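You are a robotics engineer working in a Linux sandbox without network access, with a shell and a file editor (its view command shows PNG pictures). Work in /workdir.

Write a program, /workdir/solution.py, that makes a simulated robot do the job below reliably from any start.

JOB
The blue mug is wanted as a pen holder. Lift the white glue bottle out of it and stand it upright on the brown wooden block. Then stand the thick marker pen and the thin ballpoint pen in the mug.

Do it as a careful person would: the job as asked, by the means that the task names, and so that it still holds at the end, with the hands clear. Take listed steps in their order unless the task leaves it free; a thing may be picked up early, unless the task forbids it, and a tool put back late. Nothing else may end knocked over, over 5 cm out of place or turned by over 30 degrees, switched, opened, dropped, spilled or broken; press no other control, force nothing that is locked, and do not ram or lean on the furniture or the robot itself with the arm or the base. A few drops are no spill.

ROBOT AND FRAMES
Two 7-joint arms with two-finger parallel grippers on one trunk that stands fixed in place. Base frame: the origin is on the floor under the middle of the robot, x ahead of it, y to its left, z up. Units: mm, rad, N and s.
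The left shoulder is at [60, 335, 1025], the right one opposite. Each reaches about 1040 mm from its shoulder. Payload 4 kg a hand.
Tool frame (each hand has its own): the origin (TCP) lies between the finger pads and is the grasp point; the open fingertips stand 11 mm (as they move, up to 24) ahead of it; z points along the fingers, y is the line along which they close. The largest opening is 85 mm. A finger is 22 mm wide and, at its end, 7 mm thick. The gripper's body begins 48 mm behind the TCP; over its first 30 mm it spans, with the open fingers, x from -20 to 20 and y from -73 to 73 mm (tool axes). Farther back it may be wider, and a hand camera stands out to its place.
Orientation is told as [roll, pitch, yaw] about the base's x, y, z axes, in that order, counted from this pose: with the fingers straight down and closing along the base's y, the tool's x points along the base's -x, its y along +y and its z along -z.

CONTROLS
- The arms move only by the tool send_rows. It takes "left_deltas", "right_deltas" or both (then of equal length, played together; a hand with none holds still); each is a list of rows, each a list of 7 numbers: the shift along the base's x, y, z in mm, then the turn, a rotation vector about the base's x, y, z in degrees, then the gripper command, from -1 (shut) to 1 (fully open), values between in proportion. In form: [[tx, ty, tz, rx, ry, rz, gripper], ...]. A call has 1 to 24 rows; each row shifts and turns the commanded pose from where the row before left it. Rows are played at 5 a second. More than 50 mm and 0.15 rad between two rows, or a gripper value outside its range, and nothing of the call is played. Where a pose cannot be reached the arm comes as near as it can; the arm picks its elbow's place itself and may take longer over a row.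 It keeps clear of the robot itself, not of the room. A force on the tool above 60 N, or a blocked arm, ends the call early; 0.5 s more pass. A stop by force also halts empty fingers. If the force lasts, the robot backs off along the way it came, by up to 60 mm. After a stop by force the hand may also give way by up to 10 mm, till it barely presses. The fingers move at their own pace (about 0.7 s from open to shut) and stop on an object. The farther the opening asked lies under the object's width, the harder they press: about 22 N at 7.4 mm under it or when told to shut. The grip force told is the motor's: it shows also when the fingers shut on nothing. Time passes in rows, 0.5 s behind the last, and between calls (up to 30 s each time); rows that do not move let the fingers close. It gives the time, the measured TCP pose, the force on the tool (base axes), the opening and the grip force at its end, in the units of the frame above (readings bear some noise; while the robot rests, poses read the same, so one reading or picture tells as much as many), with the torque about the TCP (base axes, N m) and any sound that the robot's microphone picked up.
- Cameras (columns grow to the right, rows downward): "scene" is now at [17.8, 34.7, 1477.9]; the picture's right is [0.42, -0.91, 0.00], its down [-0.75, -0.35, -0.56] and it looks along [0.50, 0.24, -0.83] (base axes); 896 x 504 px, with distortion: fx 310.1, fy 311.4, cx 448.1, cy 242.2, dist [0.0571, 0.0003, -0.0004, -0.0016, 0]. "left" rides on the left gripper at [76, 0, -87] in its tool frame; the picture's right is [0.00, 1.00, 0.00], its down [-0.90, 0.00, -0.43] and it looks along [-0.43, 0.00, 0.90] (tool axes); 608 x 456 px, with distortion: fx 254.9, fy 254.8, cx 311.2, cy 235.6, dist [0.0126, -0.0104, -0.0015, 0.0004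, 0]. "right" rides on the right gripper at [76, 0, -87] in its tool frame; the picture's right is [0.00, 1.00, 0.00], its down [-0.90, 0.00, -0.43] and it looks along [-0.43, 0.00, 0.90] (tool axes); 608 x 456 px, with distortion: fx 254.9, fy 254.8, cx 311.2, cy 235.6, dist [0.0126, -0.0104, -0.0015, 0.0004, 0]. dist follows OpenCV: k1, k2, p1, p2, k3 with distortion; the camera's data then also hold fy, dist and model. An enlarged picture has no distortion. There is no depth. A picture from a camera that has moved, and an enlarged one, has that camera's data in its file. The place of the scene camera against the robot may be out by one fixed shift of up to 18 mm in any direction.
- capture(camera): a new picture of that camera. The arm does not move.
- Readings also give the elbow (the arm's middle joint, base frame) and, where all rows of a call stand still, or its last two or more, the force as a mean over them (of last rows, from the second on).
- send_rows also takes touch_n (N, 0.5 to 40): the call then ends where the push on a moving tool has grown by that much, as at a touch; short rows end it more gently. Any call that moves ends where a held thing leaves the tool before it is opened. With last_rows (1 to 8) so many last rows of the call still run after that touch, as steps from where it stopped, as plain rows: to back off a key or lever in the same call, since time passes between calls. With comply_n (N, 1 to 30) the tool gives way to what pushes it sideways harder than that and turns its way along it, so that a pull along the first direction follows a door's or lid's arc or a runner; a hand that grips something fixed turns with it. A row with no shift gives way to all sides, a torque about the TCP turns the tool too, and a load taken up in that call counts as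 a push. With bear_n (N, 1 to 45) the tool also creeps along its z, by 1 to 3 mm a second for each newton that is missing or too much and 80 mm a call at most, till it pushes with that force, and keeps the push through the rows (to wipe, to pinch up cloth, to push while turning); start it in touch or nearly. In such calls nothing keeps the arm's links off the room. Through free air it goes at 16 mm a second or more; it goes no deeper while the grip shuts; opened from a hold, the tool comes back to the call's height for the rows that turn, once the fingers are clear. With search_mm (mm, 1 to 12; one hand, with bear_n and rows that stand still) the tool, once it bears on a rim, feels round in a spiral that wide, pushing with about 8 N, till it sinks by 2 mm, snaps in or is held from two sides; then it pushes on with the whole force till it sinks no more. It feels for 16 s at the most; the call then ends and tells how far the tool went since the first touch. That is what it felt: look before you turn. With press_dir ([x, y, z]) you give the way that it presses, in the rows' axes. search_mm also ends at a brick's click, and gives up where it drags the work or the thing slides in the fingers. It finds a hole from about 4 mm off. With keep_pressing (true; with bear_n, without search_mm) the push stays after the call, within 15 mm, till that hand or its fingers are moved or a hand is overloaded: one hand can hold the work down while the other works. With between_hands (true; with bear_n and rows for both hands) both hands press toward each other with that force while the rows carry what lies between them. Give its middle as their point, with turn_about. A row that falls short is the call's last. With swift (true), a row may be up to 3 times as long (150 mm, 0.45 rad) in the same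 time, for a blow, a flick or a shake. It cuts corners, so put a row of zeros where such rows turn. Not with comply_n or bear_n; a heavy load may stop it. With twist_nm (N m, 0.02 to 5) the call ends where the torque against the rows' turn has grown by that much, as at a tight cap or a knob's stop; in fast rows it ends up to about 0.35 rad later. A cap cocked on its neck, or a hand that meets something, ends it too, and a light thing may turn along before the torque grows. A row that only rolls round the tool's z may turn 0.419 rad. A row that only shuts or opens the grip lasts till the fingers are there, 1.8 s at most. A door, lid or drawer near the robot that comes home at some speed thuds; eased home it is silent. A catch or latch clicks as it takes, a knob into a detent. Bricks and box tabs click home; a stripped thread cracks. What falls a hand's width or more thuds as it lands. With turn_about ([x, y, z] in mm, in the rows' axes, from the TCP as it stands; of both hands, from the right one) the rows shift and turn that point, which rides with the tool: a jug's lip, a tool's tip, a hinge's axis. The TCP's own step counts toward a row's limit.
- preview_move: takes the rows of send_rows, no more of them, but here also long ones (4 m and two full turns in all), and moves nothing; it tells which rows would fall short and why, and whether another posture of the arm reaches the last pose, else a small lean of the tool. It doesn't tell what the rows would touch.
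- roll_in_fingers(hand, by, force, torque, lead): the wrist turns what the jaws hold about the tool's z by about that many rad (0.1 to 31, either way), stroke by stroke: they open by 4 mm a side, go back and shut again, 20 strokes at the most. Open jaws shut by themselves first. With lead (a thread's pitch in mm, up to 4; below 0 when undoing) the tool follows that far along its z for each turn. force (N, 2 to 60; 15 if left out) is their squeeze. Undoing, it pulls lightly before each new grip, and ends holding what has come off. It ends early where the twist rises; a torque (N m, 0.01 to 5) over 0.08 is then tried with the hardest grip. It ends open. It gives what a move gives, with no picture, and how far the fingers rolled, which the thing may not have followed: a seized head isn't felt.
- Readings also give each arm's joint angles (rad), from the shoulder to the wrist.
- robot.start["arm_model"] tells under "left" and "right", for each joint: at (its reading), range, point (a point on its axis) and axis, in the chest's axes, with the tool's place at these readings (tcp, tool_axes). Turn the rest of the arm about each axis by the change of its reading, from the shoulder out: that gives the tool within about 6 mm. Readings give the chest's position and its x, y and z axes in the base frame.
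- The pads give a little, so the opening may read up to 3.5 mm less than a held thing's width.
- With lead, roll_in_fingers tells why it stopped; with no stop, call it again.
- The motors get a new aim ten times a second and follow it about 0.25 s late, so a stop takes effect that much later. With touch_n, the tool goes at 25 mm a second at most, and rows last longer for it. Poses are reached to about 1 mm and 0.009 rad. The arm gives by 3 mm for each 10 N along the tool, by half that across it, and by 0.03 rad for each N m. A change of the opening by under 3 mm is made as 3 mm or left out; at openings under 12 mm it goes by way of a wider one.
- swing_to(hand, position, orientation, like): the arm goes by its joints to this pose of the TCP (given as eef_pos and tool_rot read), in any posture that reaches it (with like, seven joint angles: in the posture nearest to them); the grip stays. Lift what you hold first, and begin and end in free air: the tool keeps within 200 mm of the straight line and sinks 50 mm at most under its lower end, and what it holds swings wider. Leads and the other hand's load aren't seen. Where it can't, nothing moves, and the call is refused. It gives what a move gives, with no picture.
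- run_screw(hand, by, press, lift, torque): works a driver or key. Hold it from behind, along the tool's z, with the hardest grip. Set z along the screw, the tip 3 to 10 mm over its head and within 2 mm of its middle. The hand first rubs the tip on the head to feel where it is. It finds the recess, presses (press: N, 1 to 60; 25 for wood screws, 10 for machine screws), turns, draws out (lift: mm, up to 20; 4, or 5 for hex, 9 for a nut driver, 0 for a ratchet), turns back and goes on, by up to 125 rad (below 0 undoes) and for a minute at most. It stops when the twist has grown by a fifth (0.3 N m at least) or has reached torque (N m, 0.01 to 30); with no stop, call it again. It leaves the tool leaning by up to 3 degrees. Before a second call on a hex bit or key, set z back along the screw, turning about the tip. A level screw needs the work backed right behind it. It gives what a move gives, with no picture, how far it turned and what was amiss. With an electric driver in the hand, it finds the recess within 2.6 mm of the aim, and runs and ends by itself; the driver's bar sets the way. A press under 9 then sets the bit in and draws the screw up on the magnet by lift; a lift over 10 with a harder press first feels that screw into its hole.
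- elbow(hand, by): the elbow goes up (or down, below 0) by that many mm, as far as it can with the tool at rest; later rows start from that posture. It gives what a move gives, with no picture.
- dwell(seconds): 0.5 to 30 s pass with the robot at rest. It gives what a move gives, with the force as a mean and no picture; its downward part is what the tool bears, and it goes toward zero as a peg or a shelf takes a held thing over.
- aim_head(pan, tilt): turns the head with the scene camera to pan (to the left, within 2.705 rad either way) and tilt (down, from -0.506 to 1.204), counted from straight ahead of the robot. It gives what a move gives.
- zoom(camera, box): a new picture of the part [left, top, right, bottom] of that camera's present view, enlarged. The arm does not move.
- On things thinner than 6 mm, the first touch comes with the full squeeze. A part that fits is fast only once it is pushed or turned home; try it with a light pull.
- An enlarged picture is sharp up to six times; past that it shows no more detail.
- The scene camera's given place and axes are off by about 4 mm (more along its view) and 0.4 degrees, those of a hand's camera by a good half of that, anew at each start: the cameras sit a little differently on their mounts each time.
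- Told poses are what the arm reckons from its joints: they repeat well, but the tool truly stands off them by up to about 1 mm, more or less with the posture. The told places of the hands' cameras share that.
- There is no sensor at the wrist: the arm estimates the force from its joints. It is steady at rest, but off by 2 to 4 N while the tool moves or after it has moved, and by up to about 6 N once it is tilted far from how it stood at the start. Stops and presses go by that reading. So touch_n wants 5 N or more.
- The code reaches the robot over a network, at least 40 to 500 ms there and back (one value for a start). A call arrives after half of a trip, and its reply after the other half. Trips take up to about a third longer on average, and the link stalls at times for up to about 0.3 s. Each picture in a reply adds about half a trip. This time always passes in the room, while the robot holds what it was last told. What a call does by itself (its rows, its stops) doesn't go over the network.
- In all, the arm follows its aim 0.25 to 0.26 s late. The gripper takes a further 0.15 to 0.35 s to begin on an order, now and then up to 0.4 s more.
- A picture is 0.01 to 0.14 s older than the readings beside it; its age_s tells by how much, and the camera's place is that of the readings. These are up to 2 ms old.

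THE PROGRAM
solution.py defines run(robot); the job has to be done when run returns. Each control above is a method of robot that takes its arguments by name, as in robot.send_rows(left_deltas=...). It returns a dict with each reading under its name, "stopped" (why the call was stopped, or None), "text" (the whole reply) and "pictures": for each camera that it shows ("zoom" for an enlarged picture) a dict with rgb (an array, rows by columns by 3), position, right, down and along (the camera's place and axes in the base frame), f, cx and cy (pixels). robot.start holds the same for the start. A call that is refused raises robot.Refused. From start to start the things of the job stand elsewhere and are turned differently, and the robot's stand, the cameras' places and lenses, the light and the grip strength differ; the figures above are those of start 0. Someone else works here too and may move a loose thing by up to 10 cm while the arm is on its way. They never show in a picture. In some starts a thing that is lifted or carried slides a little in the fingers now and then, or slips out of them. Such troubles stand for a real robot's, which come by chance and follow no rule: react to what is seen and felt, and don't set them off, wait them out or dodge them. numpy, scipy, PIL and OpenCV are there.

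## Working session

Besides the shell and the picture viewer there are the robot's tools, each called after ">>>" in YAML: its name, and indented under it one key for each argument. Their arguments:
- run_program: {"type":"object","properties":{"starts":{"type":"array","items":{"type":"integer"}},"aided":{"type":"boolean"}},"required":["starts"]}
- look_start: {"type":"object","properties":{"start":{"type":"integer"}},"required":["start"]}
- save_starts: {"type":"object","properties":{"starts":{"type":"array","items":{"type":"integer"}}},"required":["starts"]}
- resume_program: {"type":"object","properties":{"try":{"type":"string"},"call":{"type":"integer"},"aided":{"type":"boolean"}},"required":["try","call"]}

Start 0 reads:
t: 0.0
left_eef_pos: [424.7, 175.9, 1134.0]
left_tool_rot: [0.0, 0.002, 0.002]
left_ft_force: [0.0, 0.0, 0.0]
left_torque: [0.0, 0.0, 0.0]
left_grip_width: 85.2
left_gripper_force: 0.1
left_joint angles: [0.019, 0.232, -0.503, 1.342, 0.11, 1.597, 2.632]
left_elbow: [154.0, 333.9, 1434.9]
right_eef_pos: [440.1, -133.5, 1118.1]
right_tool_rot: [0.0, -0.002, 0.0]
right_ft_force: [0.0, 0.0, 0.0]
right_torque: [0.0, 0.0, 0.0]
right_grip_width: 85.2
right_gripper_force: 0.1
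right_joint angles: [0.082, 0.325, -0.579, 1.292, 0.175, 1.574, 2.506]
right_elbow: [191.0, -326.0, 1425.3]
chest position: [-0.0, -0.0, 1024.8]
chest axes: [[1.0, -0.0002, 0.0], [0.0002, 1.0, 0.0], [0.0, 0.0, 1.0]]
head pan, tilt: [0.44, 0.981]
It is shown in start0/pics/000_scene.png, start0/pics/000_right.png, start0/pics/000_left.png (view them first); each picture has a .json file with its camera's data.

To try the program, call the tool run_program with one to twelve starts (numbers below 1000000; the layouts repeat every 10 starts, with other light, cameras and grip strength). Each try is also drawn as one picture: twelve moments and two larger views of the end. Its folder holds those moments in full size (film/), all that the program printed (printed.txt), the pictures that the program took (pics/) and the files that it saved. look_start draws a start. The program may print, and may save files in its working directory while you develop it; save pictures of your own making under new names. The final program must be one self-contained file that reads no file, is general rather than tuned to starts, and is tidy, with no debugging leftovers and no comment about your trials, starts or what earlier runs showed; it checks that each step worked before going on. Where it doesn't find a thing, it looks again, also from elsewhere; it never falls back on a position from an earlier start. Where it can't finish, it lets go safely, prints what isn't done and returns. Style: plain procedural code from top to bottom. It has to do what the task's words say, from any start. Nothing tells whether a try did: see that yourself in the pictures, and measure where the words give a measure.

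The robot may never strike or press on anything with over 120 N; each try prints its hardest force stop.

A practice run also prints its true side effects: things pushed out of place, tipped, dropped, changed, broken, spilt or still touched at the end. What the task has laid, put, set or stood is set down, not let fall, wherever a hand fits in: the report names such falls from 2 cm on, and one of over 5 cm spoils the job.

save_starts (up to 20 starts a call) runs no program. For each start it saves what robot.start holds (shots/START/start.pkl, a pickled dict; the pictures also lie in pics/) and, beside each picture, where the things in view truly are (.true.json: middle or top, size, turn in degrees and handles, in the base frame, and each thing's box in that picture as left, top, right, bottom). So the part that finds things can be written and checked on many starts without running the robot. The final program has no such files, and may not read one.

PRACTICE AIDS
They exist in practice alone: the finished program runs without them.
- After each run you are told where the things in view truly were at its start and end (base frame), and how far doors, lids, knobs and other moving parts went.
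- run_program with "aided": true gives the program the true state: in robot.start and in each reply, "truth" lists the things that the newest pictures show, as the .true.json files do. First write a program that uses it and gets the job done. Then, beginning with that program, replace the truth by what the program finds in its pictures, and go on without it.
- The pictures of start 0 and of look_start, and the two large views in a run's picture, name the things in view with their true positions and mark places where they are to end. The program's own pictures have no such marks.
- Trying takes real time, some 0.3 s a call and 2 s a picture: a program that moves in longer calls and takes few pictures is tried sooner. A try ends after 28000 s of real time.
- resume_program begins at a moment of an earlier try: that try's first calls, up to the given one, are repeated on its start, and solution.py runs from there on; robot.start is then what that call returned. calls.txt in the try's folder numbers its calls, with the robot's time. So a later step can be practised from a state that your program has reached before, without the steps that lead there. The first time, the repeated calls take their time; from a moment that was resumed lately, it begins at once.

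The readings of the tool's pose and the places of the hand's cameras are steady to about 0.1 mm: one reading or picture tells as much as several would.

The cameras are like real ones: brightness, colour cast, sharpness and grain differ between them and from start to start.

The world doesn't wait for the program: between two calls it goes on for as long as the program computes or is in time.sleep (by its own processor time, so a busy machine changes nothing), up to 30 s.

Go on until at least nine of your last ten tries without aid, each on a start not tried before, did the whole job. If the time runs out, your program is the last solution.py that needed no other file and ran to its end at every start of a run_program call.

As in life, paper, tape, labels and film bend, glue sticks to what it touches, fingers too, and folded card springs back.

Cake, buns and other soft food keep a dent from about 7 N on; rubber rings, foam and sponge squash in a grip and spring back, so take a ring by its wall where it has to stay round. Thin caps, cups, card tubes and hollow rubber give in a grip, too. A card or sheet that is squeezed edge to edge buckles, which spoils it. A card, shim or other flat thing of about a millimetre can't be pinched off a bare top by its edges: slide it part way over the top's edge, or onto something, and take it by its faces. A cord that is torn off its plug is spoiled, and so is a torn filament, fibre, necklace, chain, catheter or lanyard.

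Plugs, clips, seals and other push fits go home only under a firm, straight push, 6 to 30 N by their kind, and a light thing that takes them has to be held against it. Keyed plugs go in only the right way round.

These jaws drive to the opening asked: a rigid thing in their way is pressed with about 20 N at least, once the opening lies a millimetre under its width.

```bash
cd /workdir; ls -laR . | head -50; cat start0/pics/*.json
```

```text
.:
total 16
drwxr-xr-x  4 agent agent 4096 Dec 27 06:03 .
drwxr-xr-x 22 root  root  4096 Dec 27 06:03 ..
drwxr-xr-x  2 agent agent 4096 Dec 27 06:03 pics
drwxr-xr-x  3 agent agent 4096 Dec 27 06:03 start0

./pics:
total 8
drwxr-xr-x 2 agent agent 4096 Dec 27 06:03 .
drwxr-xr-x 4 agent agent 4096 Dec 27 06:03 ..

./start0:
total 12
drwxr-xr-x 3 agent agent 4096 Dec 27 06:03 .
drwxr-xr-x 4 agent agent 4096 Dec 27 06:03 ..
drwxr-xr-x 2 agent agent 4096 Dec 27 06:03 pics

./start0/pics:
total 1360
drwxr-xr-x 2 agent agent   4096 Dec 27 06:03 .
drwxr-xr-x 3 agent agent   4096 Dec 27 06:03 ..
-rw-r--r-- 1 agent agent    271 Jan  1  1970 000_left.json
-rw-r--r-- 1 agent agent 338572 Jan  1  1970 000_left.png
-rw-r--r-- 1 agent agent    272 Jan  1  1970 000_right.json
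-rw-r--r-- 1 agent agent 415525 Jan  1  1970 000_right.png
-rw-r--r-- 1 agent agent    272 Jan  1  1970 000_scene.json
-rw-r--r-- 1 agent agent 613016 Jan  1  1970 000_scene.png
{"position": [348.2, 175.4, 1220.6], "right": [-0.003, 1.0, 0.0005], "down": [0.9033, 0.0026, 0.4289], "along": [0.4289, 0.0018, -0.9033], "f": 254.9, "cx": 311.2, "cy": 235.6, "fy": 254.8, "dist": [0.0126, -0.0104, -0.0015, 0.0004, 0], "model": "radial", "age_s": 0.024}{"position": [363.4, -133.7, 1205.5], "right": [-0.0002, 1.0, 0.0006], "down": [0.9023, -0.0001, 0.431], "along": [0.431, 0.0007, -0.9023], "f": 254.9, "cx": 311.2, "cy": 235.6, "fy": 254.8, "dist": [0.0126, -0.0104, -0.0015, 0.0004, 0], "model": "radial", "age_s": 0.047}{"position": [17.8, 34.7, 1477.9], "right": [0.425, -0.9052, 0.0], "down": [-0.7524, -0.3533, -0.5559], "along": [0.5032, 0.2363, -0.8312], "f": 310.1, "cx": 448.1, "cy": 242.2, "fy": 311.4, "dist": [0.0571, 0.0003, -0.0004, -0.0016, 0], "model": "radial", "age_s": 0.048}
```

View /workdir/start0/pics/000_scene.png

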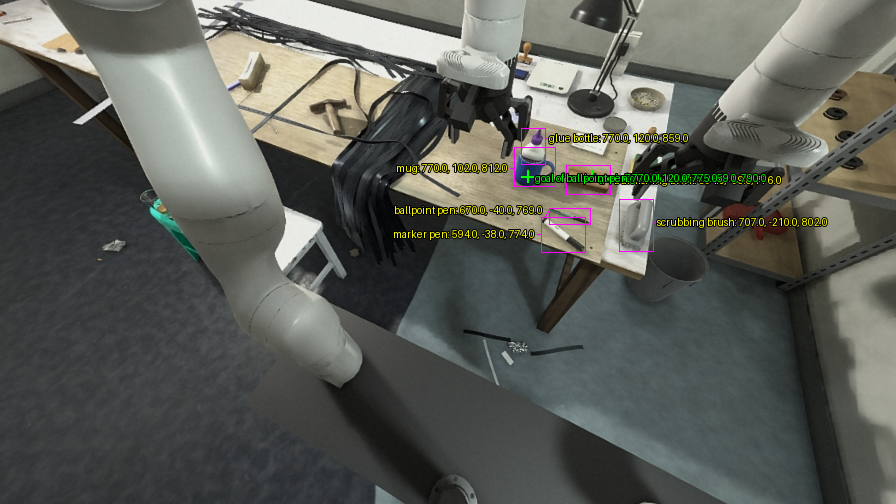

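View /workdir/start0/pics/000_right.png

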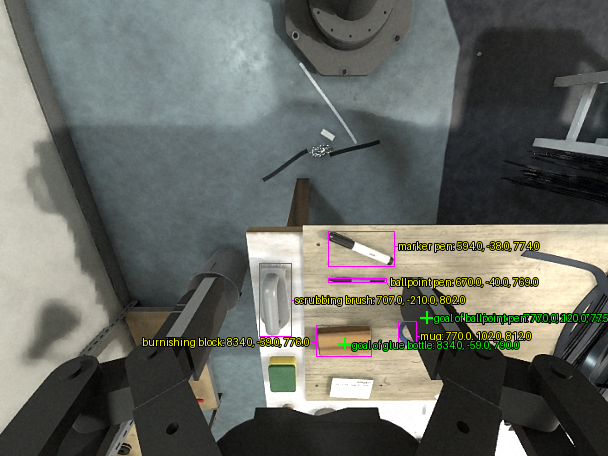

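View /workdir/start0/pics/000_left.png

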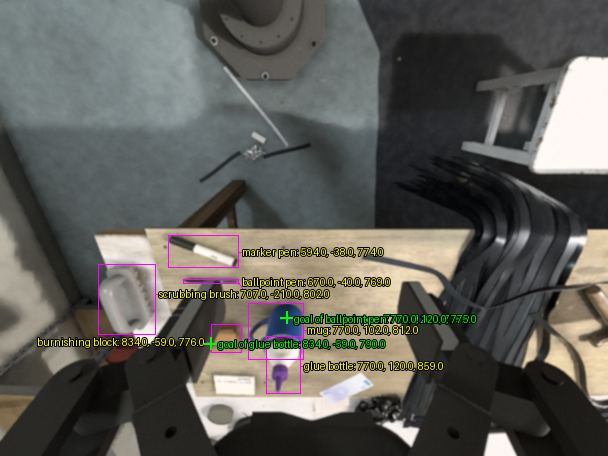

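>>> save_starts:
  starts: [0,1,2,3,4,5,6,7,8,9,10,11,12,13,14,15,16,17,18,19]

```text
shots/0: start.pkl, pics/000_scene.true.json, pics/000_right.true.json, pics/000_left.true.json
shots/1: start.pkl, pics/000_scene.true.json, pics/000_right.true.json, pics/000_left.true.json
shots/2: start.pkl, pics/000_scene.true.json, pics/000_right.true.json, pics/000_left.true.json
shots/3: start.pkl, pics/000_scene.true.json, pics/000_right.true.json, pics/000_left.true.json
shots/4: start.pkl, pics/000_scene.true.json, pics/000_right.true.json, pics/000_left.true.json
shots/5: start.pkl, pics/000_scene.true.json, pics/000_right.true.json, pics/000_left.true.json
shots/6: start.pkl, pics/000_scene.true.json, pics/000_right.true.json, pics/000_left.true.json
shots/7: start.pkl, pics/000_scene.true.json, pics/000_right.true.json, pics/000_left.true.json
shots/8: start.pkl, pics/000_scene.true.json, pics/000_right.true.json, pics/000_left.true.json
shots/9: start.pkl, pics/000_scene.true.json, pics/000_right.true.json, pics/000_left.true.json
shots/10: start.pkl, pics/000_scene.true.json, pics/000_right.true.json, pics/000_left.true.json
shots/11: start.pkl, pics/000_scene.true.json, pics/000_right.true.json, pics/000_left.true.json
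shots/12: start.pkl, pics/000_scene.true.json, pics/000_right.true.json, pics/000_left.true.json
shots/13: start.pkl, pics/000_scene.true.json, pics/000_right.true.json, pics/000_left.true.json
shots/14: start.pkl, pics/000_scene.true.json, pics/000_right.true.json, pics/000_left.true.json
shots/15: start.pkl, pics/000_scene.true.json, pics/000_right.true.json, pics/000_left.true.json
shots/16: start.pkl, pics/000_scene.true.json, pics/000_right.true.json, pics/000_left.true.json
shots/17: start.pkl, pics/000_scene.true.json, pics/000_right.true.json, pics/000_left.true.json
shots/18: start.pkl, pics/000_scene.true.json, pics/000_right.true.json, pics/000_left.true.json
shots/19: start.pkl, pics/000_scene.true.json, pics/000_right.true.json, pics/000_left.true.json
```

```bash
cd /workdir; ls -R shots | head -40; cat shots/0/pics/*.true.json; python3 -c "
import pickle
d=pickle.load(open('shots/0/start.pkl','rb'))
for k,v in d.items():
    if k=='pictures':
        for c,p in v.items(): print(c,{a:(b if a!='rgb' else b.shape) for a,b in p.items()})
    else: print(k,':',v)
"; nproc; free -g; python3 -V; pip list 2>/dev/null
```

```text
shots:
0
1
10
11
12
13
14
15
16
17
18
19
2
3
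4
5
6
7
8
9

shots/0:
pics
start.pkl

shots/0/pics:
000_left.json
000_left.png
000_left.true.json
000_right.json
000_right.png
000_right.true.json
000_scene.json
000_scene.png
000_scene.true.json

shots/1:
pics
start.pkl
{"time_s": 0.0, "things": [{"name": "glue bottle", "centre": [770.0, 120.0, 859.0], "size": [66.0, 42.0, 175.0], "yaw": -90.0, "tilt": 0, "foot_top_z": [772.0, 947.0], "box": [266, 336, 300, 393]}, {"name": "burnishing block", "centre": [834.0, -59.0, 776.0], "size": [120.0, 70.0, 22.0], "yaw": -85.0, "tilt": 0, "foot_top_z": [765.0, 787.0], "box": [211, 324, 241, 352]}, {"name": "marker pen", "centre": [594.0, -38.0, 774.0], "size": [135.0, 20.0, 18.0], "yaw": -115.0, "tilt": 0, "foot_top_z": [765.0, 783.0], "box": [168, 235, 238, 267]}, {"name": "mug", "centre": [770.0, 102.0, 812.0], "size": [116.0, 78.0, 95.0], "yaw": -90.0, "tilt": 0, "foot_top_z": [765.0, 860.0], "handles": [[770.0, 48.0, 820.0]], "box": [248, 303, 303, 359]}, {"name": "ballpoint pen", "centre": [670.0, -40.0, 769.0], "size": [118.0, 9.0, 9.0], "yaw": -90.0, "tilt": 0, "foot_top_z": [765.0, 774.0], "box": [183, 279, 238, 283]}, {"name": "scrubbing brush", "centre": [707.0, -210.0, 802.0], "size": [163.0, 63.0, 84.0], "yaw": 0.0, "tilt": 0, "foot_top_z": [760.0, 844.0], "handles": [[697.0, -210.0, 835.0]], "box": [98, 264, 155, 334]}]}{"time_s": 0.0, "things": [{"name": "glue bottle", "centre": [770.0, 120.0, 859.0], "size": [66.0, 42.0, 175.0], "yaw": -90.0, "tilt": 0, "foot_top_z": [772.0, 947.0]}, {"name": "burnishing block", "centre": [834.0, -59.0, 776.0], "size": [120.0, 70.0, 22.0], "yaw": -85.0, "tilt": 0, "foot_top_z": [765.0, 787.0], "box": [316, 325, 371, 356]}, {"name": "marker pen", "centre": [594.0, -38.0, 774.0], "size": [135.0, 20.0, 18.0], "yaw": -115.0, "tilt": 0,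 "foot_top_z": [765.0, 783.0], "box": [328, 231, 394, 266]}, {"name": "mug", "centre": [770.0, 102.0, 812.0], "size": [116.0, 78.0, 95.0], "yaw": -90.0, "tilt": 0, "foot_top_z": [765.0, 860.0], "handles": [[770.0, 48.0, 820.0]], "box": [398, 321, 416, 349]}, {"name": "ballpoint pen", "centre": [670.0, -40.0, 769.0], "size": [118.0, 9.0, 9.0], "yaw": -90.0, "tilt": 0, "foot_top_z": [765.0, 774.0], "box": [328, 278, 386, 282]}, {"name": "scrubbing brush", "centre": [707.0, -210.0, 802.0], "size": [163.0, 63.0, 84.0], "yaw": 0.0, "tilt": 0, "foot_top_z": [760.0, 844.0], "handles": [[697.0, -210.0, 835.0]], "box": [259, 263, 291, 336]}]}{"time_s": 0.0, "things": [{"name": "glue bottle", "centre": [770.0, 120.0, 859.0], "size": [66.0, 42.0, 175.0], "yaw": -90.0, "tilt": 0, "foot_top_z": [772.0, 947.0], "box": [521, 128, 545, 164]}, {"name": "burnishing block", "centre": [834.0, -59.0, 776.0], "size": [120.0, 70.0, 22.0], "yaw": -85.0, "tilt": 0, "foot_top_z": [765.0, 787.0], "box": [566, 165, 610, 194]}, {"name": "marker pen", "centre": [594.0, -38.0, 774.0], "size": [135.0, 20.0, 18.0], "yaw": -115.0, "tilt": 0, "foot_top_z": [765.0, 783.0], "box": [541, 217, 585, 252]}, {"name": "mug", "centre": [770.0, 102.0, 812.0], "size": [116.0, 78.0, 95.0], "yaw": -90.0, "tilt": 0, "foot_top_z": [765.0, 860.0], "handles": [[770.0, 48.0, 820.0]], "box": [514, 147, 555, 186]}, {"name": "ballpoint pen", "centre": [670.0, -40.0, 769.0], "size": [118.0, 9.0, 9.0], "yaw": -90.0, "tilt": 0, "foot_top_z": [765.0, 774.0], "box": [549, 208, 590, 224]}, {"name": "scrubbing brush", "centre": [707.0, -210.0, 802.0], "size": [163.0, 63.0, 84.0], "yaw": 0.0, "tilt": 0, "foot_top_z": [760.0, 844.0], "handles": [[697.0, -210.0, 835.0]], "box": [619, 199, 653, 251]}]}stopped : None
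text : t: 0.0
left_eef_pos: [424.7, 175.9, 1134.0]
left_tool_rot: [0.0, 0.002, 0.002]
left_ft_force: [0.0, 0.0, 0.0]
left_torque: [0.0, 0.0, 0.0]
left_grip_width: 85.2
left_gripper_force: 0.1
left_joint angles: [0.019, 0.232, -0.503, 1.342, 0.11, 1.597, 2.632]
left_elbow: [154.0, 333.9, 1434.9]
right_eef_pos: [440.1, -133.5, 1118.1]
right_tool_rot: [0.0, -0.002, 0.0]
right_ft_force: [0.0, 0.0, 0.0]
right_torque: [0.0, 0.0, 0.0]
right_grip_width: 85.2
right_gripper_force: 0.1
right_joint angles: [0.082, 0.325, -0.579, 1.292, 0.175, 1.574, 2.506]
right_elbow: [191.0, -326.0, 1425.3]
chest position: [-0.0, -0.0, 1024.8]
chest axes: [[1.0, -0.0002, 0.0], [0.0002, 1.0, 0.0], [0.0, 0.0, 1.0]]
head pan, tilt: [0.44, 0.981]
t : 0.0
left_eef_pos : [424.7, 175.9, 1134.0]
left_tool_rot : [0.0, 0.002, 0.002]
left_ft_force : [0.0, 0.0, 0.0]
left_torque : [0.0, 0.0, 0.0]
left_grip_width : 85.2
left_gripper_force : 0.1
left_joint angles : [0.019, 0.232, -0.503, 1.342, 0.11, 1.597, 2.632]
left_elbow : [154.0, 333.9, 1434.9]
right_eef_pos : [440.1, -133.5, 1118.1]
right_tool_rot : [0.0, -0.002, 0.0]
right_ft_force : [0.0, 0.0, 0.0]
right_torque : [0.0, 0.0, 0.0]
right_grip_width : 85.2
right_gripper_force : 0.1
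right_joint angles : [0.082, 0.325, -0.579, 1.292, 0.175, 1.574, 2.506]
right_elbow : [191.0, -326.0, 1425.3]
chest position : [-0.0, -0.0, 1024.8]
chest axes : [[1.0, -0.0002, 0.0], [0.0002, 1.0, 0.0], [0.0, 0.0, 1.0]]
head pan, tilt : [0.44, 0.981]
scene {'position': array([  17.8,   34.7, 1477.9]), 'right': array([ 0.425 , -0.9052,  0.    ]), 'down': array([-0.7524, -0.3533, -0.5559]), 'along': array([ 0.5032,  0.2363, -0.8312]), 'f': 310.1, 'cx': 448.1, 'cy': 242.2, 'fy': 311.4, 'dist': array([ 0.0571,  0.0003, -0.0004, -0.0016,  0.    ]), 'model': 'radial', 'age_s': 0.048, 'rgb': (504, 896, 3)}
right {'position': array([ 363.4, -133.7, 1205.5]), 'right': array([-2.e-04,  1.e+00,  6.e-04]), 'down': array([ 9.023e-01, -1.000e-04,  4.310e-01]), 'along': array([ 4.310e-01,  7.000e-04, -9.023e-01]), 'f': 254.9, 'cx': 311.2, 'cy': 235.6, 'fy': 254.8, 'dist': array([ 0.0126, -0.0104, -0.0015,  0.0004,  0.    ]), 'model': 'radial', 'age_s': 0.047, 'rgb': (456, 608, 3)}
left {'position': array([ 348.2,  175.4, 1220.6]), 'right': array([-3.e-03,  1.e+00,  5.e-04]), 'down': array([0.9033, 0.0026, 0.4289]), 'along': array([ 0.4289,  0.0018, -0.9033]), 'f': 254.9, 'cx': 311.2, 'cy': 235.6, 'fy': 254.8, 'dist': array([ 0.0126, -0.0104, -0.0015,  0.0004,  0.    ]), 'model': 'radial', 'age_s': 0.024, 'rgb': (456, 608, 3)}
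arm_model : {'left': {'at': [0.0192, 0.23161, -0.50213, 1.34216, 0.11065, 1.5968, 2.63213], 'range': [[-3.05433, 3.05433], [-2.19911, 2.19911], [-3.05433, 3.05433], [0.03491, 2.53073], [-3.05433, 3.05433], [-2.04204, 2.04204], [-3.05433, 3.05433]], 'point': [[60.0, 330.0, -128.4], [60.1, 335.4, 0.0], [108.5, 340.8, 204.8], [153.7, 334.4, 410.2], [332.7, 227.6, 416.1], [425.2, 176.0, 418.7], [424.9, 176.0, 251.2]], 'axis': [[0.0, 0.0, -1.0], [0.0192, 0.9998, 0.0], [0.2295, -0.0044, 0.9733], [0.4851, 0.8674, -0.1104], [0.8738, -0.4856, 0.0247], [0.4857, 0.8741, 0.0], [-0.0012, 0.0006, -1.0]], 'slides': [False, False, False, False, False, False, False], 'tcp': [424.8, 176.1, 109.2], 'tool_axes': [[-1.0, -0.0023, 0.0012], [-0.0023, 1.0, 0.0006], [-0.0012, 0.0006, -1.0]]}, 'right': {'at': [0.08203, 0.32376, -0.57893, 1.29172, 0.17523, 1.57446, 2.50542], 'range': [[-3.05433, 3.05433], [-2.19911, 2.19911], [-3.05433, 3.05433], [0.03491, 2.53073], [-3.05433, 3.05433], [-2.04204, 2.04204], [-3.05433, 3.05433]], 'point': [[60.0, -330.0, -128.4], [60.4, -335.4, 0.0], [127.7, -336.2, 199.4], [190.7, -325.7, 400.0], [354.6, -196.9, 402.2], [439.8, -133.8, 402.7], [439.9, -133.6, 235.3]], 'axis': [[0.0, 0.0, 1.0], [-0.082, 0.9966, 0.0], [-0.3171, -0.0261, -0.948], [-0.5855, 0.7918, 0.1741], [-0.8046, -0.5938, -0.0052], [-0.5938, 0.8046, -0.0002], [-0.0013, -0.0007, 1.0]], 'slides': [False, False, False, False, False, False, False], 'tcp': [440.1, -133.5, 93.2], 'tool_axes': [[-1.0, 0.0003, -0.0013], [0.0003, 1.0, 0.0007], [0.0013, 0.0007, -1.0]]}}
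2
               total        used        free      shared  buff/cache   available
Mem:               3           0           3           0           0           3
Swap:              0           0           0
Python 3.13.15
```

```bash
cd /workdir; python3 -c "
import json,pickle
for s in range(20):
    d=pickle.load(open(f'shots/{s}/start.pkl','rb'))
    print('==',s,d['left_eef_pos'],d['right_eef_pos'],d['head pan, tilt'],d['chest position'],d['pictures']['scene']['position'],d['pictures']['scene']['f'],d['pictures']['left']['f'],d['pictures']['right']['f'])
    t=json.load(open(f'shots/{s}/pics/000_scene.true.json'))
    for th in sorted(t['things'],key=lambda t:t['name']): print('   ',th['name'],th['centre'],th['size'],th['yaw'],th['tilt'],th['foot_top_z'],th.get('handles'))
"; python3 -c "
import cv2,scipy,numpy,PIL;print(cv2.__version__,scipy.__version__,numpy.__version__,PIL.__version__)"
```

```text
== 0 [424.7, 175.9, 1134.0] [440.1, -133.5, 1118.1] [0.44, 0.981] [-0.0, -0.0, 1024.8] [  17.8   34.7 1477.9] 310.1 254.9 254.9
    ballpoint pen [670.0, -40.0, 769.0] [118.0, 9.0, 9.0] -90.0 0 [765.0, 774.0] None
    burnishing block [834.0, -59.0, 776.0] [120.0, 70.0, 22.0] -85.0 0 [765.0, 787.0] None
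    glue bottle [770.0, 120.0, 859.0] [66.0, 42.0, 175.0] -90.0 0 [772.0, 947.0] None
    marker pen [594.0, -38.0, 774.0] [135.0, 20.0, 18.0] -115.0 0 [765.0, 783.0] None
    mug [770.0, 102.0, 812.0] [116.0, 78.0, 95.0] -90.0 0 [765.0, 860.0] [[770.0, 48.0, 820.0]]
    scrubbing brush [707.0, -210.0, 802.0] [163.0, 63.0, 84.0] 0.0 0 [760.0, 844.0] [[697.0, -210.0, 835.0]]
== 1 [404.2, 219.8, 1127.8] [425.7, -173.4, 1082.7] [0.192, 0.888] [0.2, -0.1, 1024.6] [  30.7   16.9 1485.8] 411.3 254.9 254.9
    ballpoint pen [720.0, -40.0, 769.0] [118.0, 9.0, 9.0] -90.0 0 [765.0, 774.0] None
    burnishing block [866.0, -79.0, 776.0] [120.0, 70.0, 22.0] -21.0 0 [765.0, 787.0] None
    glue bottle [820.0, 120.0, 859.0] [66.0, 42.0, 175.0] -90.0 0 [772.0, 947.0] None
    marker pen [677.0, 226.0, 774.0] [135.0, 20.0, 18.0] -153.0 0 [765.0, 783.0] None
    mug [820.0, 102.0, 812.0] [116.0, 78.0, 95.0] -90.0 0 [765.0, 860.0] [[820.0, 48.0, 820.0]]
    scrubbing brush [757.0, -210.0, 802.0] [163.0, 63.0, 84.0] 0.0 0 [760.0, 844.0] [[747.0, -210.0, 835.0]]
== 2 [422.9, 180.6, 1120.8] [436.6, -143.6, 1089.3] [0.112, 0.661] [0.1, 0.2, 1024.8] [  44.9   11.3 1507.3] 402.3 254.9 254.9
    ballpoint pen [720.0, -90.0, 769.0] [118.0, 9.0, 9.0] -90.0 0 [765.0, 774.0] None
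    burnishing block [917.0, 100.0, 776.0] [120.0, 70.0, 22.0] -85.0 0 [765.0, 787.0] None
    glue bottle [820.0, 70.0, 859.0] [66.0, 42.0, 175.0] -90.0 0 [772.0, 947.0] None
    marker pen [641.0, -152.0, 774.0] [135.0, 20.0, 18.0] 123.0 0 [765.0, 783.0] None
    mug [820.0, 52.0, 812.0] [116.0, 78.0, 95.0] -90.0 0 [765.0, 860.0] [[820.0, -2.0, 820.0]]
    scrubbing brush [757.0, -260.0, 802.0] [163.0, 63.0, 84.0] 0.0 0 [760.0, 844.0] [[747.0, -260.0, 835.0]]
== 3 [349.7, 137.4, 1175.1] [412.0, -204.1, 1128.5] [-0.101, 0.726] [-0.1, -0.1, 1024.9] [  41.9   -9.9 1501.1] 403.0 254.9 254.9
    ballpoint pen [620.0, -90.0, 769.0] [118.0, 9.0, 9.0] -90.0 0 [765.0, 774.0] None
    burnishing block [715.0, -96.0, 776.0] [120.0, 70.0, 22.0] -92.0 0 [765.0, 787.0] None
    glue bottle [720.0, 70.0, 859.0] [66.0, 42.0, 175.0] -90.0 0 [772.0, 947.0] None
    marker pen [561.0, -74.0, 774.0] [135.0, 20.0, 18.0] 60.0 0 [765.0, 783.0] None
    mug [720.0, 52.0, 812.0] [116.0, 78.0, 95.0] -90.0 0 [765.0, 860.0] [[720.0, -2.0, 820.0]]
    scrubbing brush [657.0, -260.0, 802.0] [163.0, 63.0, 84.0] 0.0 0 [760.0, 844.0] [[647.0, -260.0, 835.0]]
== 4 [358.7, 115.1, 1147.9] [414.6, -198.9, 1109.6] [-0.251, 0.752] [-0.1, -0.0, 1024.8] [  37.7  -24.  1498.4] 421.3 254.9 254.9
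    ballpoint pen [620.0, -140.0, 769.0] [118.0, 9.0, 9.0] -90.0 0 [765.0, 774.0] None
    burnishing block [748.0, -173.0, 776.0] [120.0, 70.0, 22.0] 145.0 0 [765.0, 787.0] None
    glue bottle [720.0, 20.0, 859.0] [66.0, 42.0, 175.0] -90.0 0 [772.0, 947.0] None
    marker pen [566.0, 81.0, 774.0] [135.0, 20.0, 18.0] 113.0 0 [765.0, 783.0] None
    mug [720.0, 2.0, 812.0] [116.0, 78.0, 95.0] -90.0 0 [765.0, 860.0] [[720.0, -52.0, 820.0]]
    scrubbing brush [657.0, -310.0, 802.0] [163.0, 63.0, 84.0] 0.0 0 [760.0, 844.0] [[647.0, -310.0, 835.0]]
== 5 [429.5, 164.9, 1135.6] [425.5, -173.4, 1135.4] [0.209, 0.628] [0.1, 0.0, 1024.8] [  44.8   21.4 1510.8] 322.5 254.9 254.9
    ballpoint pen [720.0, -90.0, 769.0] [118.0, 9.0, 9.0] -90.0 0 [765.0, 774.0] None
    burnishing block [887.0, -125.0, 776.0] [120.0, 70.0, 22.0] 177.0 0 [765.0, 787.0] None
    glue bottle [820.0, 70.0, 859.0] [66.0, 42.0, 175.0] -90.0 0 [772.0, 947.0] None
    marker pen [634.0, -50.0, 774.0] [135.0, 20.0, 18.0] 72.0 0 [765.0, 783.0] None
    mug [820.0, 52.0, 812.0] [116.0, 78.0, 95.0] -90.0 0 [765.0, 860.0] [[820.0, -2.0, 820.0]]
== 6 [437.1, 142.6, 1122.2] [335.4, -170.7, 1179.4] [0.232, 0.876] [0.0, -0.1, 1024.9] [  30.7   20.5 1486.9] 399.9 254.9 254.9
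    ballpoint pen [670.0, -140.0, 769.0] [118.0, 9.0, 9.0] -90.0 0 [765.0, 774.0] None
    burnishing block [894.0, -84.0, 776.0] [120.0, 70.0, 22.0] 97.0 0 [765.0, 787.0] None
    glue bottle [770.0, 20.0, 859.0] [66.0, 42.0, 175.0] -90.0 0 [772.0, 947.0] None
    marker pen [585.0, 33.0, 774.0] [135.0, 20.0, 18.0] -84.0 0 [765.0, 783.0] None
    mug [770.0, 2.0, 812.0] [116.0, 78.0, 95.0] -90.0 0 [765.0, 860.0] [[770.0, -52.0, 820.0]]
== 7 [439.6, 133.5, 1140.6] [343.6, -153.5, 1177.3] [-0.033, 0.791] [-0.2, 0.1, 1024.7] [  38.5   -3.2 1494.7] 380.4 254.9 254.9
    ballpoint pen [670.0, -140.0, 769.0] [118.0, 9.0, 9.0] -90.0 0 [765.0, 774.0] None
    burnishing block [832.0, -177.0, 776.0] [120.0, 70.0, 22.0] 155.0 0 [765.0, 787.0] None
    glue bottle [770.0, 20.0, 859.0] [66.0, 42.0, 175.0] -90.0 0 [772.0, 947.0] None
    marker pen [631.0, 42.0, 774.0] [135.0, 20.0, 18.0] -123.0 0 [765.0, 783.0] None
    mug [770.0, 2.0, 812.0] [116.0, 78.0, 95.0] -90.0 0 [765.0, 860.0] [[770.0, -52.0, 820.0]]
== 8 [421.8, 182.8, 1118.7] [445.2, -115.0, 1103.1] [0.211, 0.726] [-0.2, -0.1, 1024.9] [  40.    20.6 1500.9] 407.6 254.9 254.9
    ballpoint pen [720.0, -40.0, 769.0] [118.0, 9.0, 9.0] -90.0 0 [765.0, 774.0] None
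    burnishing block [918.0, -76.0, 776.0] [120.0, 70.0, 22.0] 91.0 0 [765.0, 787.0] None
    glue bottle [820.0, 120.0, 859.0] [66.0, 42.0, 175.0] -90.0 0 [772.0, 947.0] None
    marker pen [652.0, 195.0, 774.0] [135.0, 20.0, 18.0] 74.0 0 [765.0, 783.0] None
    mug [820.0, 102.0, 812.0] [116.0, 78.0, 95.0] -90.0 0 [765.0, 860.0] [[820.0, 48.0, 820.0]]
    scrubbing brush [757.0, -210.0, 802.0] [163.0, 63.0, 84.0] 0.0 0 [760.0, 844.0] [[747.0, -210.0, 835.0]]
== 9 [410.9, 206.2, 1086.2] [418.6, -190.6, 1161.3] [0.269, 0.63] [-0.1, 0.0, 1024.6] [  43.3   27.2 1510.7] 348.2 254.9 254.9
    ballpoint pen [670.0, -90.0, 769.0] [118.0, 9.0, 9.0] -90.0 0 [765.0, 774.0] None
    burnishing block [852.0, -129.0, 776.0] [120.0, 70.0, 22.0] 46.0 0 [765.0, 787.0] None
    glue bottle [770.0, 70.0, 859.0] [66.0, 42.0, 175.0] -90.0 0 [772.0, 947.0] None
    marker pen [681.0, 182.0, 774.0] [135.0, 20.0, 18.0] 1.0 0 [765.0, 783.0] None
    mug [770.0, 52.0, 812.0] [116.0, 78.0, 95.0] -90.0 0 [765.0, 860.0] [[770.0, -2.0, 820.0]]
== 10 [433.2, 153.1, 1121.5] [434.8, -150.0, 1129.9] [0.356, 0.888] [-0.1, 0.2, 1024.8] [  26.7   30.8 1485.8] 387.5 254.9 254.9
    ballpoint pen [670.0, -40.0, 769.0] [118.0, 9.0, 9.0] -90.0 0 [765.0, 774.0] None
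    burnishing block [834.0, -59.0, 776.0] [120.0, 70.0, 22.0] -85.0 0 [765.0, 787.0] None
    glue bottle [770.0, 120.0, 859.0] [66.0, 42.0, 175.0] -90.0 0 [772.0, 947.0] None
    marker pen [594.0, -38.0, 774.0] [135.0, 20.0, 18.0] -115.0 0 [765.0, 783.0] None
    mug [770.0, 102.0, 812.0] [116.0, 78.0, 95.0] -90.0 0 [765.0, 860.0] [[770.0, 48.0, 820.0]]
    scrubbing brush [707.0, -210.0, 802.0] [163.0, 63.0, 84.0] 0.0 0 [760.0, 844.0] [[697.0, -210.0, 835.0]]
== 11 [415.7, 196.7, 1075.0] [437.2, -142.3, 1128.3] [0.197, 0.833] [0.2, -0.1, 1024.8] [  34.2   18.  1490.7] 384.7 254.9 254.9
    ballpoint pen [720.0, -40.0, 769.0] [118.0, 9.0, 9.0] -90.0 0 [765.0, 774.0] None
    burnishing block [866.0, -79.0, 776.0] [120.0, 70.0, 22.0] -21.0 0 [765.0, 787.0] None
    glue bottle [820.0, 120.0, 859.0] [66.0, 42.0, 175.0] -90.0 0 [772.0, 947.0] None
    marker pen [677.0, 226.0, 774.0] [135.0, 20.0, 18.0] -153.0 0 [765.0, 783.0] None
    mug [820.0, 102.0, 812.0] [116.0, 78.0, 95.0] -90.0 0 [765.0, 860.0] [[820.0, 48.0, 820.0]]
== 12 [354.9, 125.1, 1175.6] [353.9, -128.2, 1175.8] [0.166, 0.791] [-0.0, 0.1, 1024.8] [  37.3   15.7 1494.8] 371.5 254.9 254.9
    ballpoint pen [720.0, -90.0, 769.0] [118.0, 9.0, 9.0] -90.0 0 [765.0, 774.0] None
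    burnishing block [917.0, 100.0, 776.0] [120.0, 70.0, 22.0] -85.0 0 [765.0, 787.0] None
    glue bottle [820.0, 70.0, 859.0] [66.0, 42.0, 175.0] -90.0 0 [772.0, 947.0] None
    marker pen [641.0, -152.0, 774.0] [135.0, 20.0, 18.0] 123.0 0 [765.0, 783.0] None
    mug [820.0, 52.0, 812.0] [116.0, 78.0, 95.0] -90.0 0 [765.0, 860.0] [[820.0, -2.0, 820.0]]
== 13 [441.0, 128.6, 1139.1] [400.2, -227.1, 1136.6] [-0.101, 0.932] [-0.2, -0.2, 1024.9] [  28.8   -8.6 1482.1] 379.4 254.9 254.9
    ballpoint pen [620.0, -90.0, 769.0] [118.0, 9.0, 9.0] -90.0 0 [765.0, 774.0] None
    burnishing block [715.0, -96.0, 776.0] [120.0, 70.0, 22.0] -92.0 0 [765.0, 787.0] None
    glue bottle [720.0, 70.0, 859.0] [66.0, 42.0, 175.0] -90.0 0 [772.0, 947.0] None
    marker pen [561.0, -74.0, 774.0] [135.0, 20.0, 18.0] 60.0 0 [765.0, 783.0] None
    mug [720.0, 52.0, 812.0] [116.0, 78.0, 95.0] -90.0 0 [765.0, 860.0] [[720.0, -2.0, 820.0]]
    scrubbing brush [657.0, -260.0, 802.0] [163.0, 63.0, 84.0] 0.0 0 [760.0, 844.0] [[647.0, -260.0, 835.0]]
== 14 [357.4, 118.5, 1177.8] [415.7, -196.5, 1152.8] [-0.297, 0.747] [-0.2, -0.2, 1024.8] [  36.8  -28.4 1498.9] 402.9 254.9 254.9
    ballpoint pen [620.0, -140.0, 769.0] [118.0, 9.0, 9.0] -90.0 0 [765.0, 774.0] None
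    burnishing block [748.0, -173.0, 776.0] [120.0, 70.0, 22.0] 145.0 0 [765.0, 787.0] None
    glue bottle [720.0, 20.0, 859.0] [66.0, 42.0, 175.0] -90.0 0 [772.0, 947.0] None
    marker pen [566.0, 81.0, 774.0] [135.0, 20.0, 18.0] 113.0 0 [765.0, 783.0] None
    mug [720.0, 2.0, 812.0] [116.0, 78.0, 95.0] -90.0 0 [765.0, 860.0] [[720.0, -52.0, 820.0]]
    scrubbing brush [657.0, -310.0, 802.0] [163.0, 63.0, 84.0] 0.0 0 [760.0, 844.0] [[647.0, -310.0, 835.0]]
== 15 [434.5, 150.1, 1139.1] [422.7, -180.3, 1117.7] [0.213, 0.789] [0.1, -0.2, 1024.6] [  36.5   20.  1494.8] 407.5 254.9 254.9
    ballpoint pen [720.0, -90.0, 769.0] [118.0, 9.0, 9.0] -90.0 0 [765.0, 774.0] None
    burnishing block [887.0, -125.0, 776.0] [120.0, 70.0, 22.0] 177.0 0 [765.0, 787.0] None
    glue bottle [820.0, 70.0, 859.0] [66.0, 42.0, 175.0] -90.0 0 [772.0, 947.0] None
    marker pen [634.0, -50.0, 774.0] [135.0, 20.0, 18.0] 72.0 0 [765.0, 783.0] None
    mug [820.0, 52.0, 812.0] [116.0, 78.0, 95.0] -90.0 0 [765.0, 860.0] [[820.0, -2.0, 820.0]]
== 16 [435.7, 147.1, 1100.2] [466.5, -279.4, 1095.5] [-0.091, 0.911] [0.0, -0.0, 1024.9] [  30.4   -7.9 1483.8] 411.8 254.9 254.9
    ballpoint pen [670.0, -140.0, 769.0] [118.0, 9.0, 9.0] -90.0 0 [765.0, 774.0] None
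    burnishing block [894.0, -84.0, 776.0] [120.0, 70.0, 22.0] 97.0 0 [765.0, 787.0] None
    glue bottle [770.0, 20.0, 859.0] [66.0, 42.0, 175.0] -90.0 0 [772.0, 947.0] None
    marker pen [585.0, 33.0, 774.0] [135.0, 20.0, 18.0] -84.0 0 [765.0, 783.0] None
    mug [770.0, 2.0, 812.0] [116.0, 78.0, 95.0] -90.0 0 [765.0, 860.0] [[770.0, -52.0, 820.0]]
    scrubbing brush [707.0, -310.0, 802.0] [163.0, 63.0, 84.0] 0.0 0 [760.0, 844.0] [[697.0, -310.0, 835.0]]
== 17 [361.9, 103.6, 1158.9] [465.6, -280.6, 1083.7] [-0.206, 0.915] [0.2, -0.0, 1024.8] [  28.7  -17.6 1483.5] 411.3 254.9 254.9
    ballpoint pen [670.0, -140.0, 769.0] [118.0, 9.0, 9.0] -90.0 0 [765.0, 774.0] None
    burnishing block [832.0, -177.0, 776.0] [120.0, 70.0, 22.0] 155.0 0 [765.0, 787.0] None
    glue bottle [770.0, 20.0, 859.0] [66.0, 42.0, 175.0] -90.0 0 [772.0, 947.0] None
    marker pen [631.0, 42.0, 774.0] [135.0, 20.0, 18.0] -123.0 0 [765.0, 783.0] None
    mug [770.0, 2.0, 812.0] [116.0, 78.0, 95.0] -90.0 0 [765.0, 860.0] [[770.0, -52.0, 820.0]]
    scrubbing brush [707.0, -310.0, 802.0] [163.0, 63.0, 84.0] 0.0 0 [760.0, 844.0] [[697.0, -310.0, 835.0]]
== 18 [411.7, 203.6, 1091.7] [447.2, -109.9, 1123.5] [0.101, 0.609] [0.1, 0.1, 1024.9] [  47.3   10.5 1512.8] 331.0 254.9 254.9
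    ballpoint pen [720.0, -40.0, 769.0] [118.0, 9.0, 9.0] -90.0 0 [765.0, 774.0] None
    burnishing block [918.0, -76.0, 776.0] [120.0, 70.0, 22.0] 91.0 0 [765.0, 787.0] None
    glue bottle [820.0, 120.0, 859.0] [66.0, 42.0, 175.0] -90.0 0 [772.0, 947.0] None
    marker pen [652.0, 195.0, 774.0] [135.0, 20.0, 18.0] 74.0 0 [765.0, 783.0] None
    mug [820.0, 102.0, 812.0] [116.0, 78.0, 95.0] -90.0 0 [765.0, 860.0] [[820.0, 48.0, 820.0]]
== 19 [434.4, 152.2, 1126.7] [427.1, -170.5, 1103.7] [0.347, 0.85] [0.1, 0.0, 1024.7] [  29.5   31.  1489.3] 315.1 254.9 254.9
    ballpoint pen [670.0, -90.0, 769.0] [118.0, 9.0, 9.0] -90.0 0 [765.0, 774.0] None
    burnishing block [852.0, -129.0, 776.0] [120.0, 70.0, 22.0] 46.0 0 [765.0, 787.0] None
    glue bottle [770.0, 70.0, 859.0] [66.0, 42.0, 175.0] -90.0 0 [772.0, 947.0] None
    marker pen [681.0, 182.0, 774.0] [135.0, 20.0, 18.0] 1.0 0 [765.0, 783.0] None
    mug [770.0, 52.0, 812.0] [116.0, 78.0, 95.0] -90.0 0 [765.0, 860.0] [[770.0, -2.0, 820.0]]
    scrubbing brush [707.0, -260.0, 802.0] [163.0, 63.0, 84.0] 0.0 0 [760.0, 844.0] [[697.0, -260.0, 835.0]]
4.12.0 1.16.1 2.3.5 12.3.0
```

```bash
cd /workdir; mkdir -p my; python3 -c "
import pickle,numpy as np,cv2
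ims=[pickle.load(open(f'shots/{s}/start.pkl','rb'))['pictures']['scene']['rgb'] for s in range(10)]
for k in range(2):
  g=np.vstack([np.hstack(ims[k*6+i:k*6+i+2]) for i in range(0,6 if k==0 else 4,2)])
  cv2.imwrite(f'my/sc{k}.png',g[...,::-1])
"
```

```text
(no output)
```

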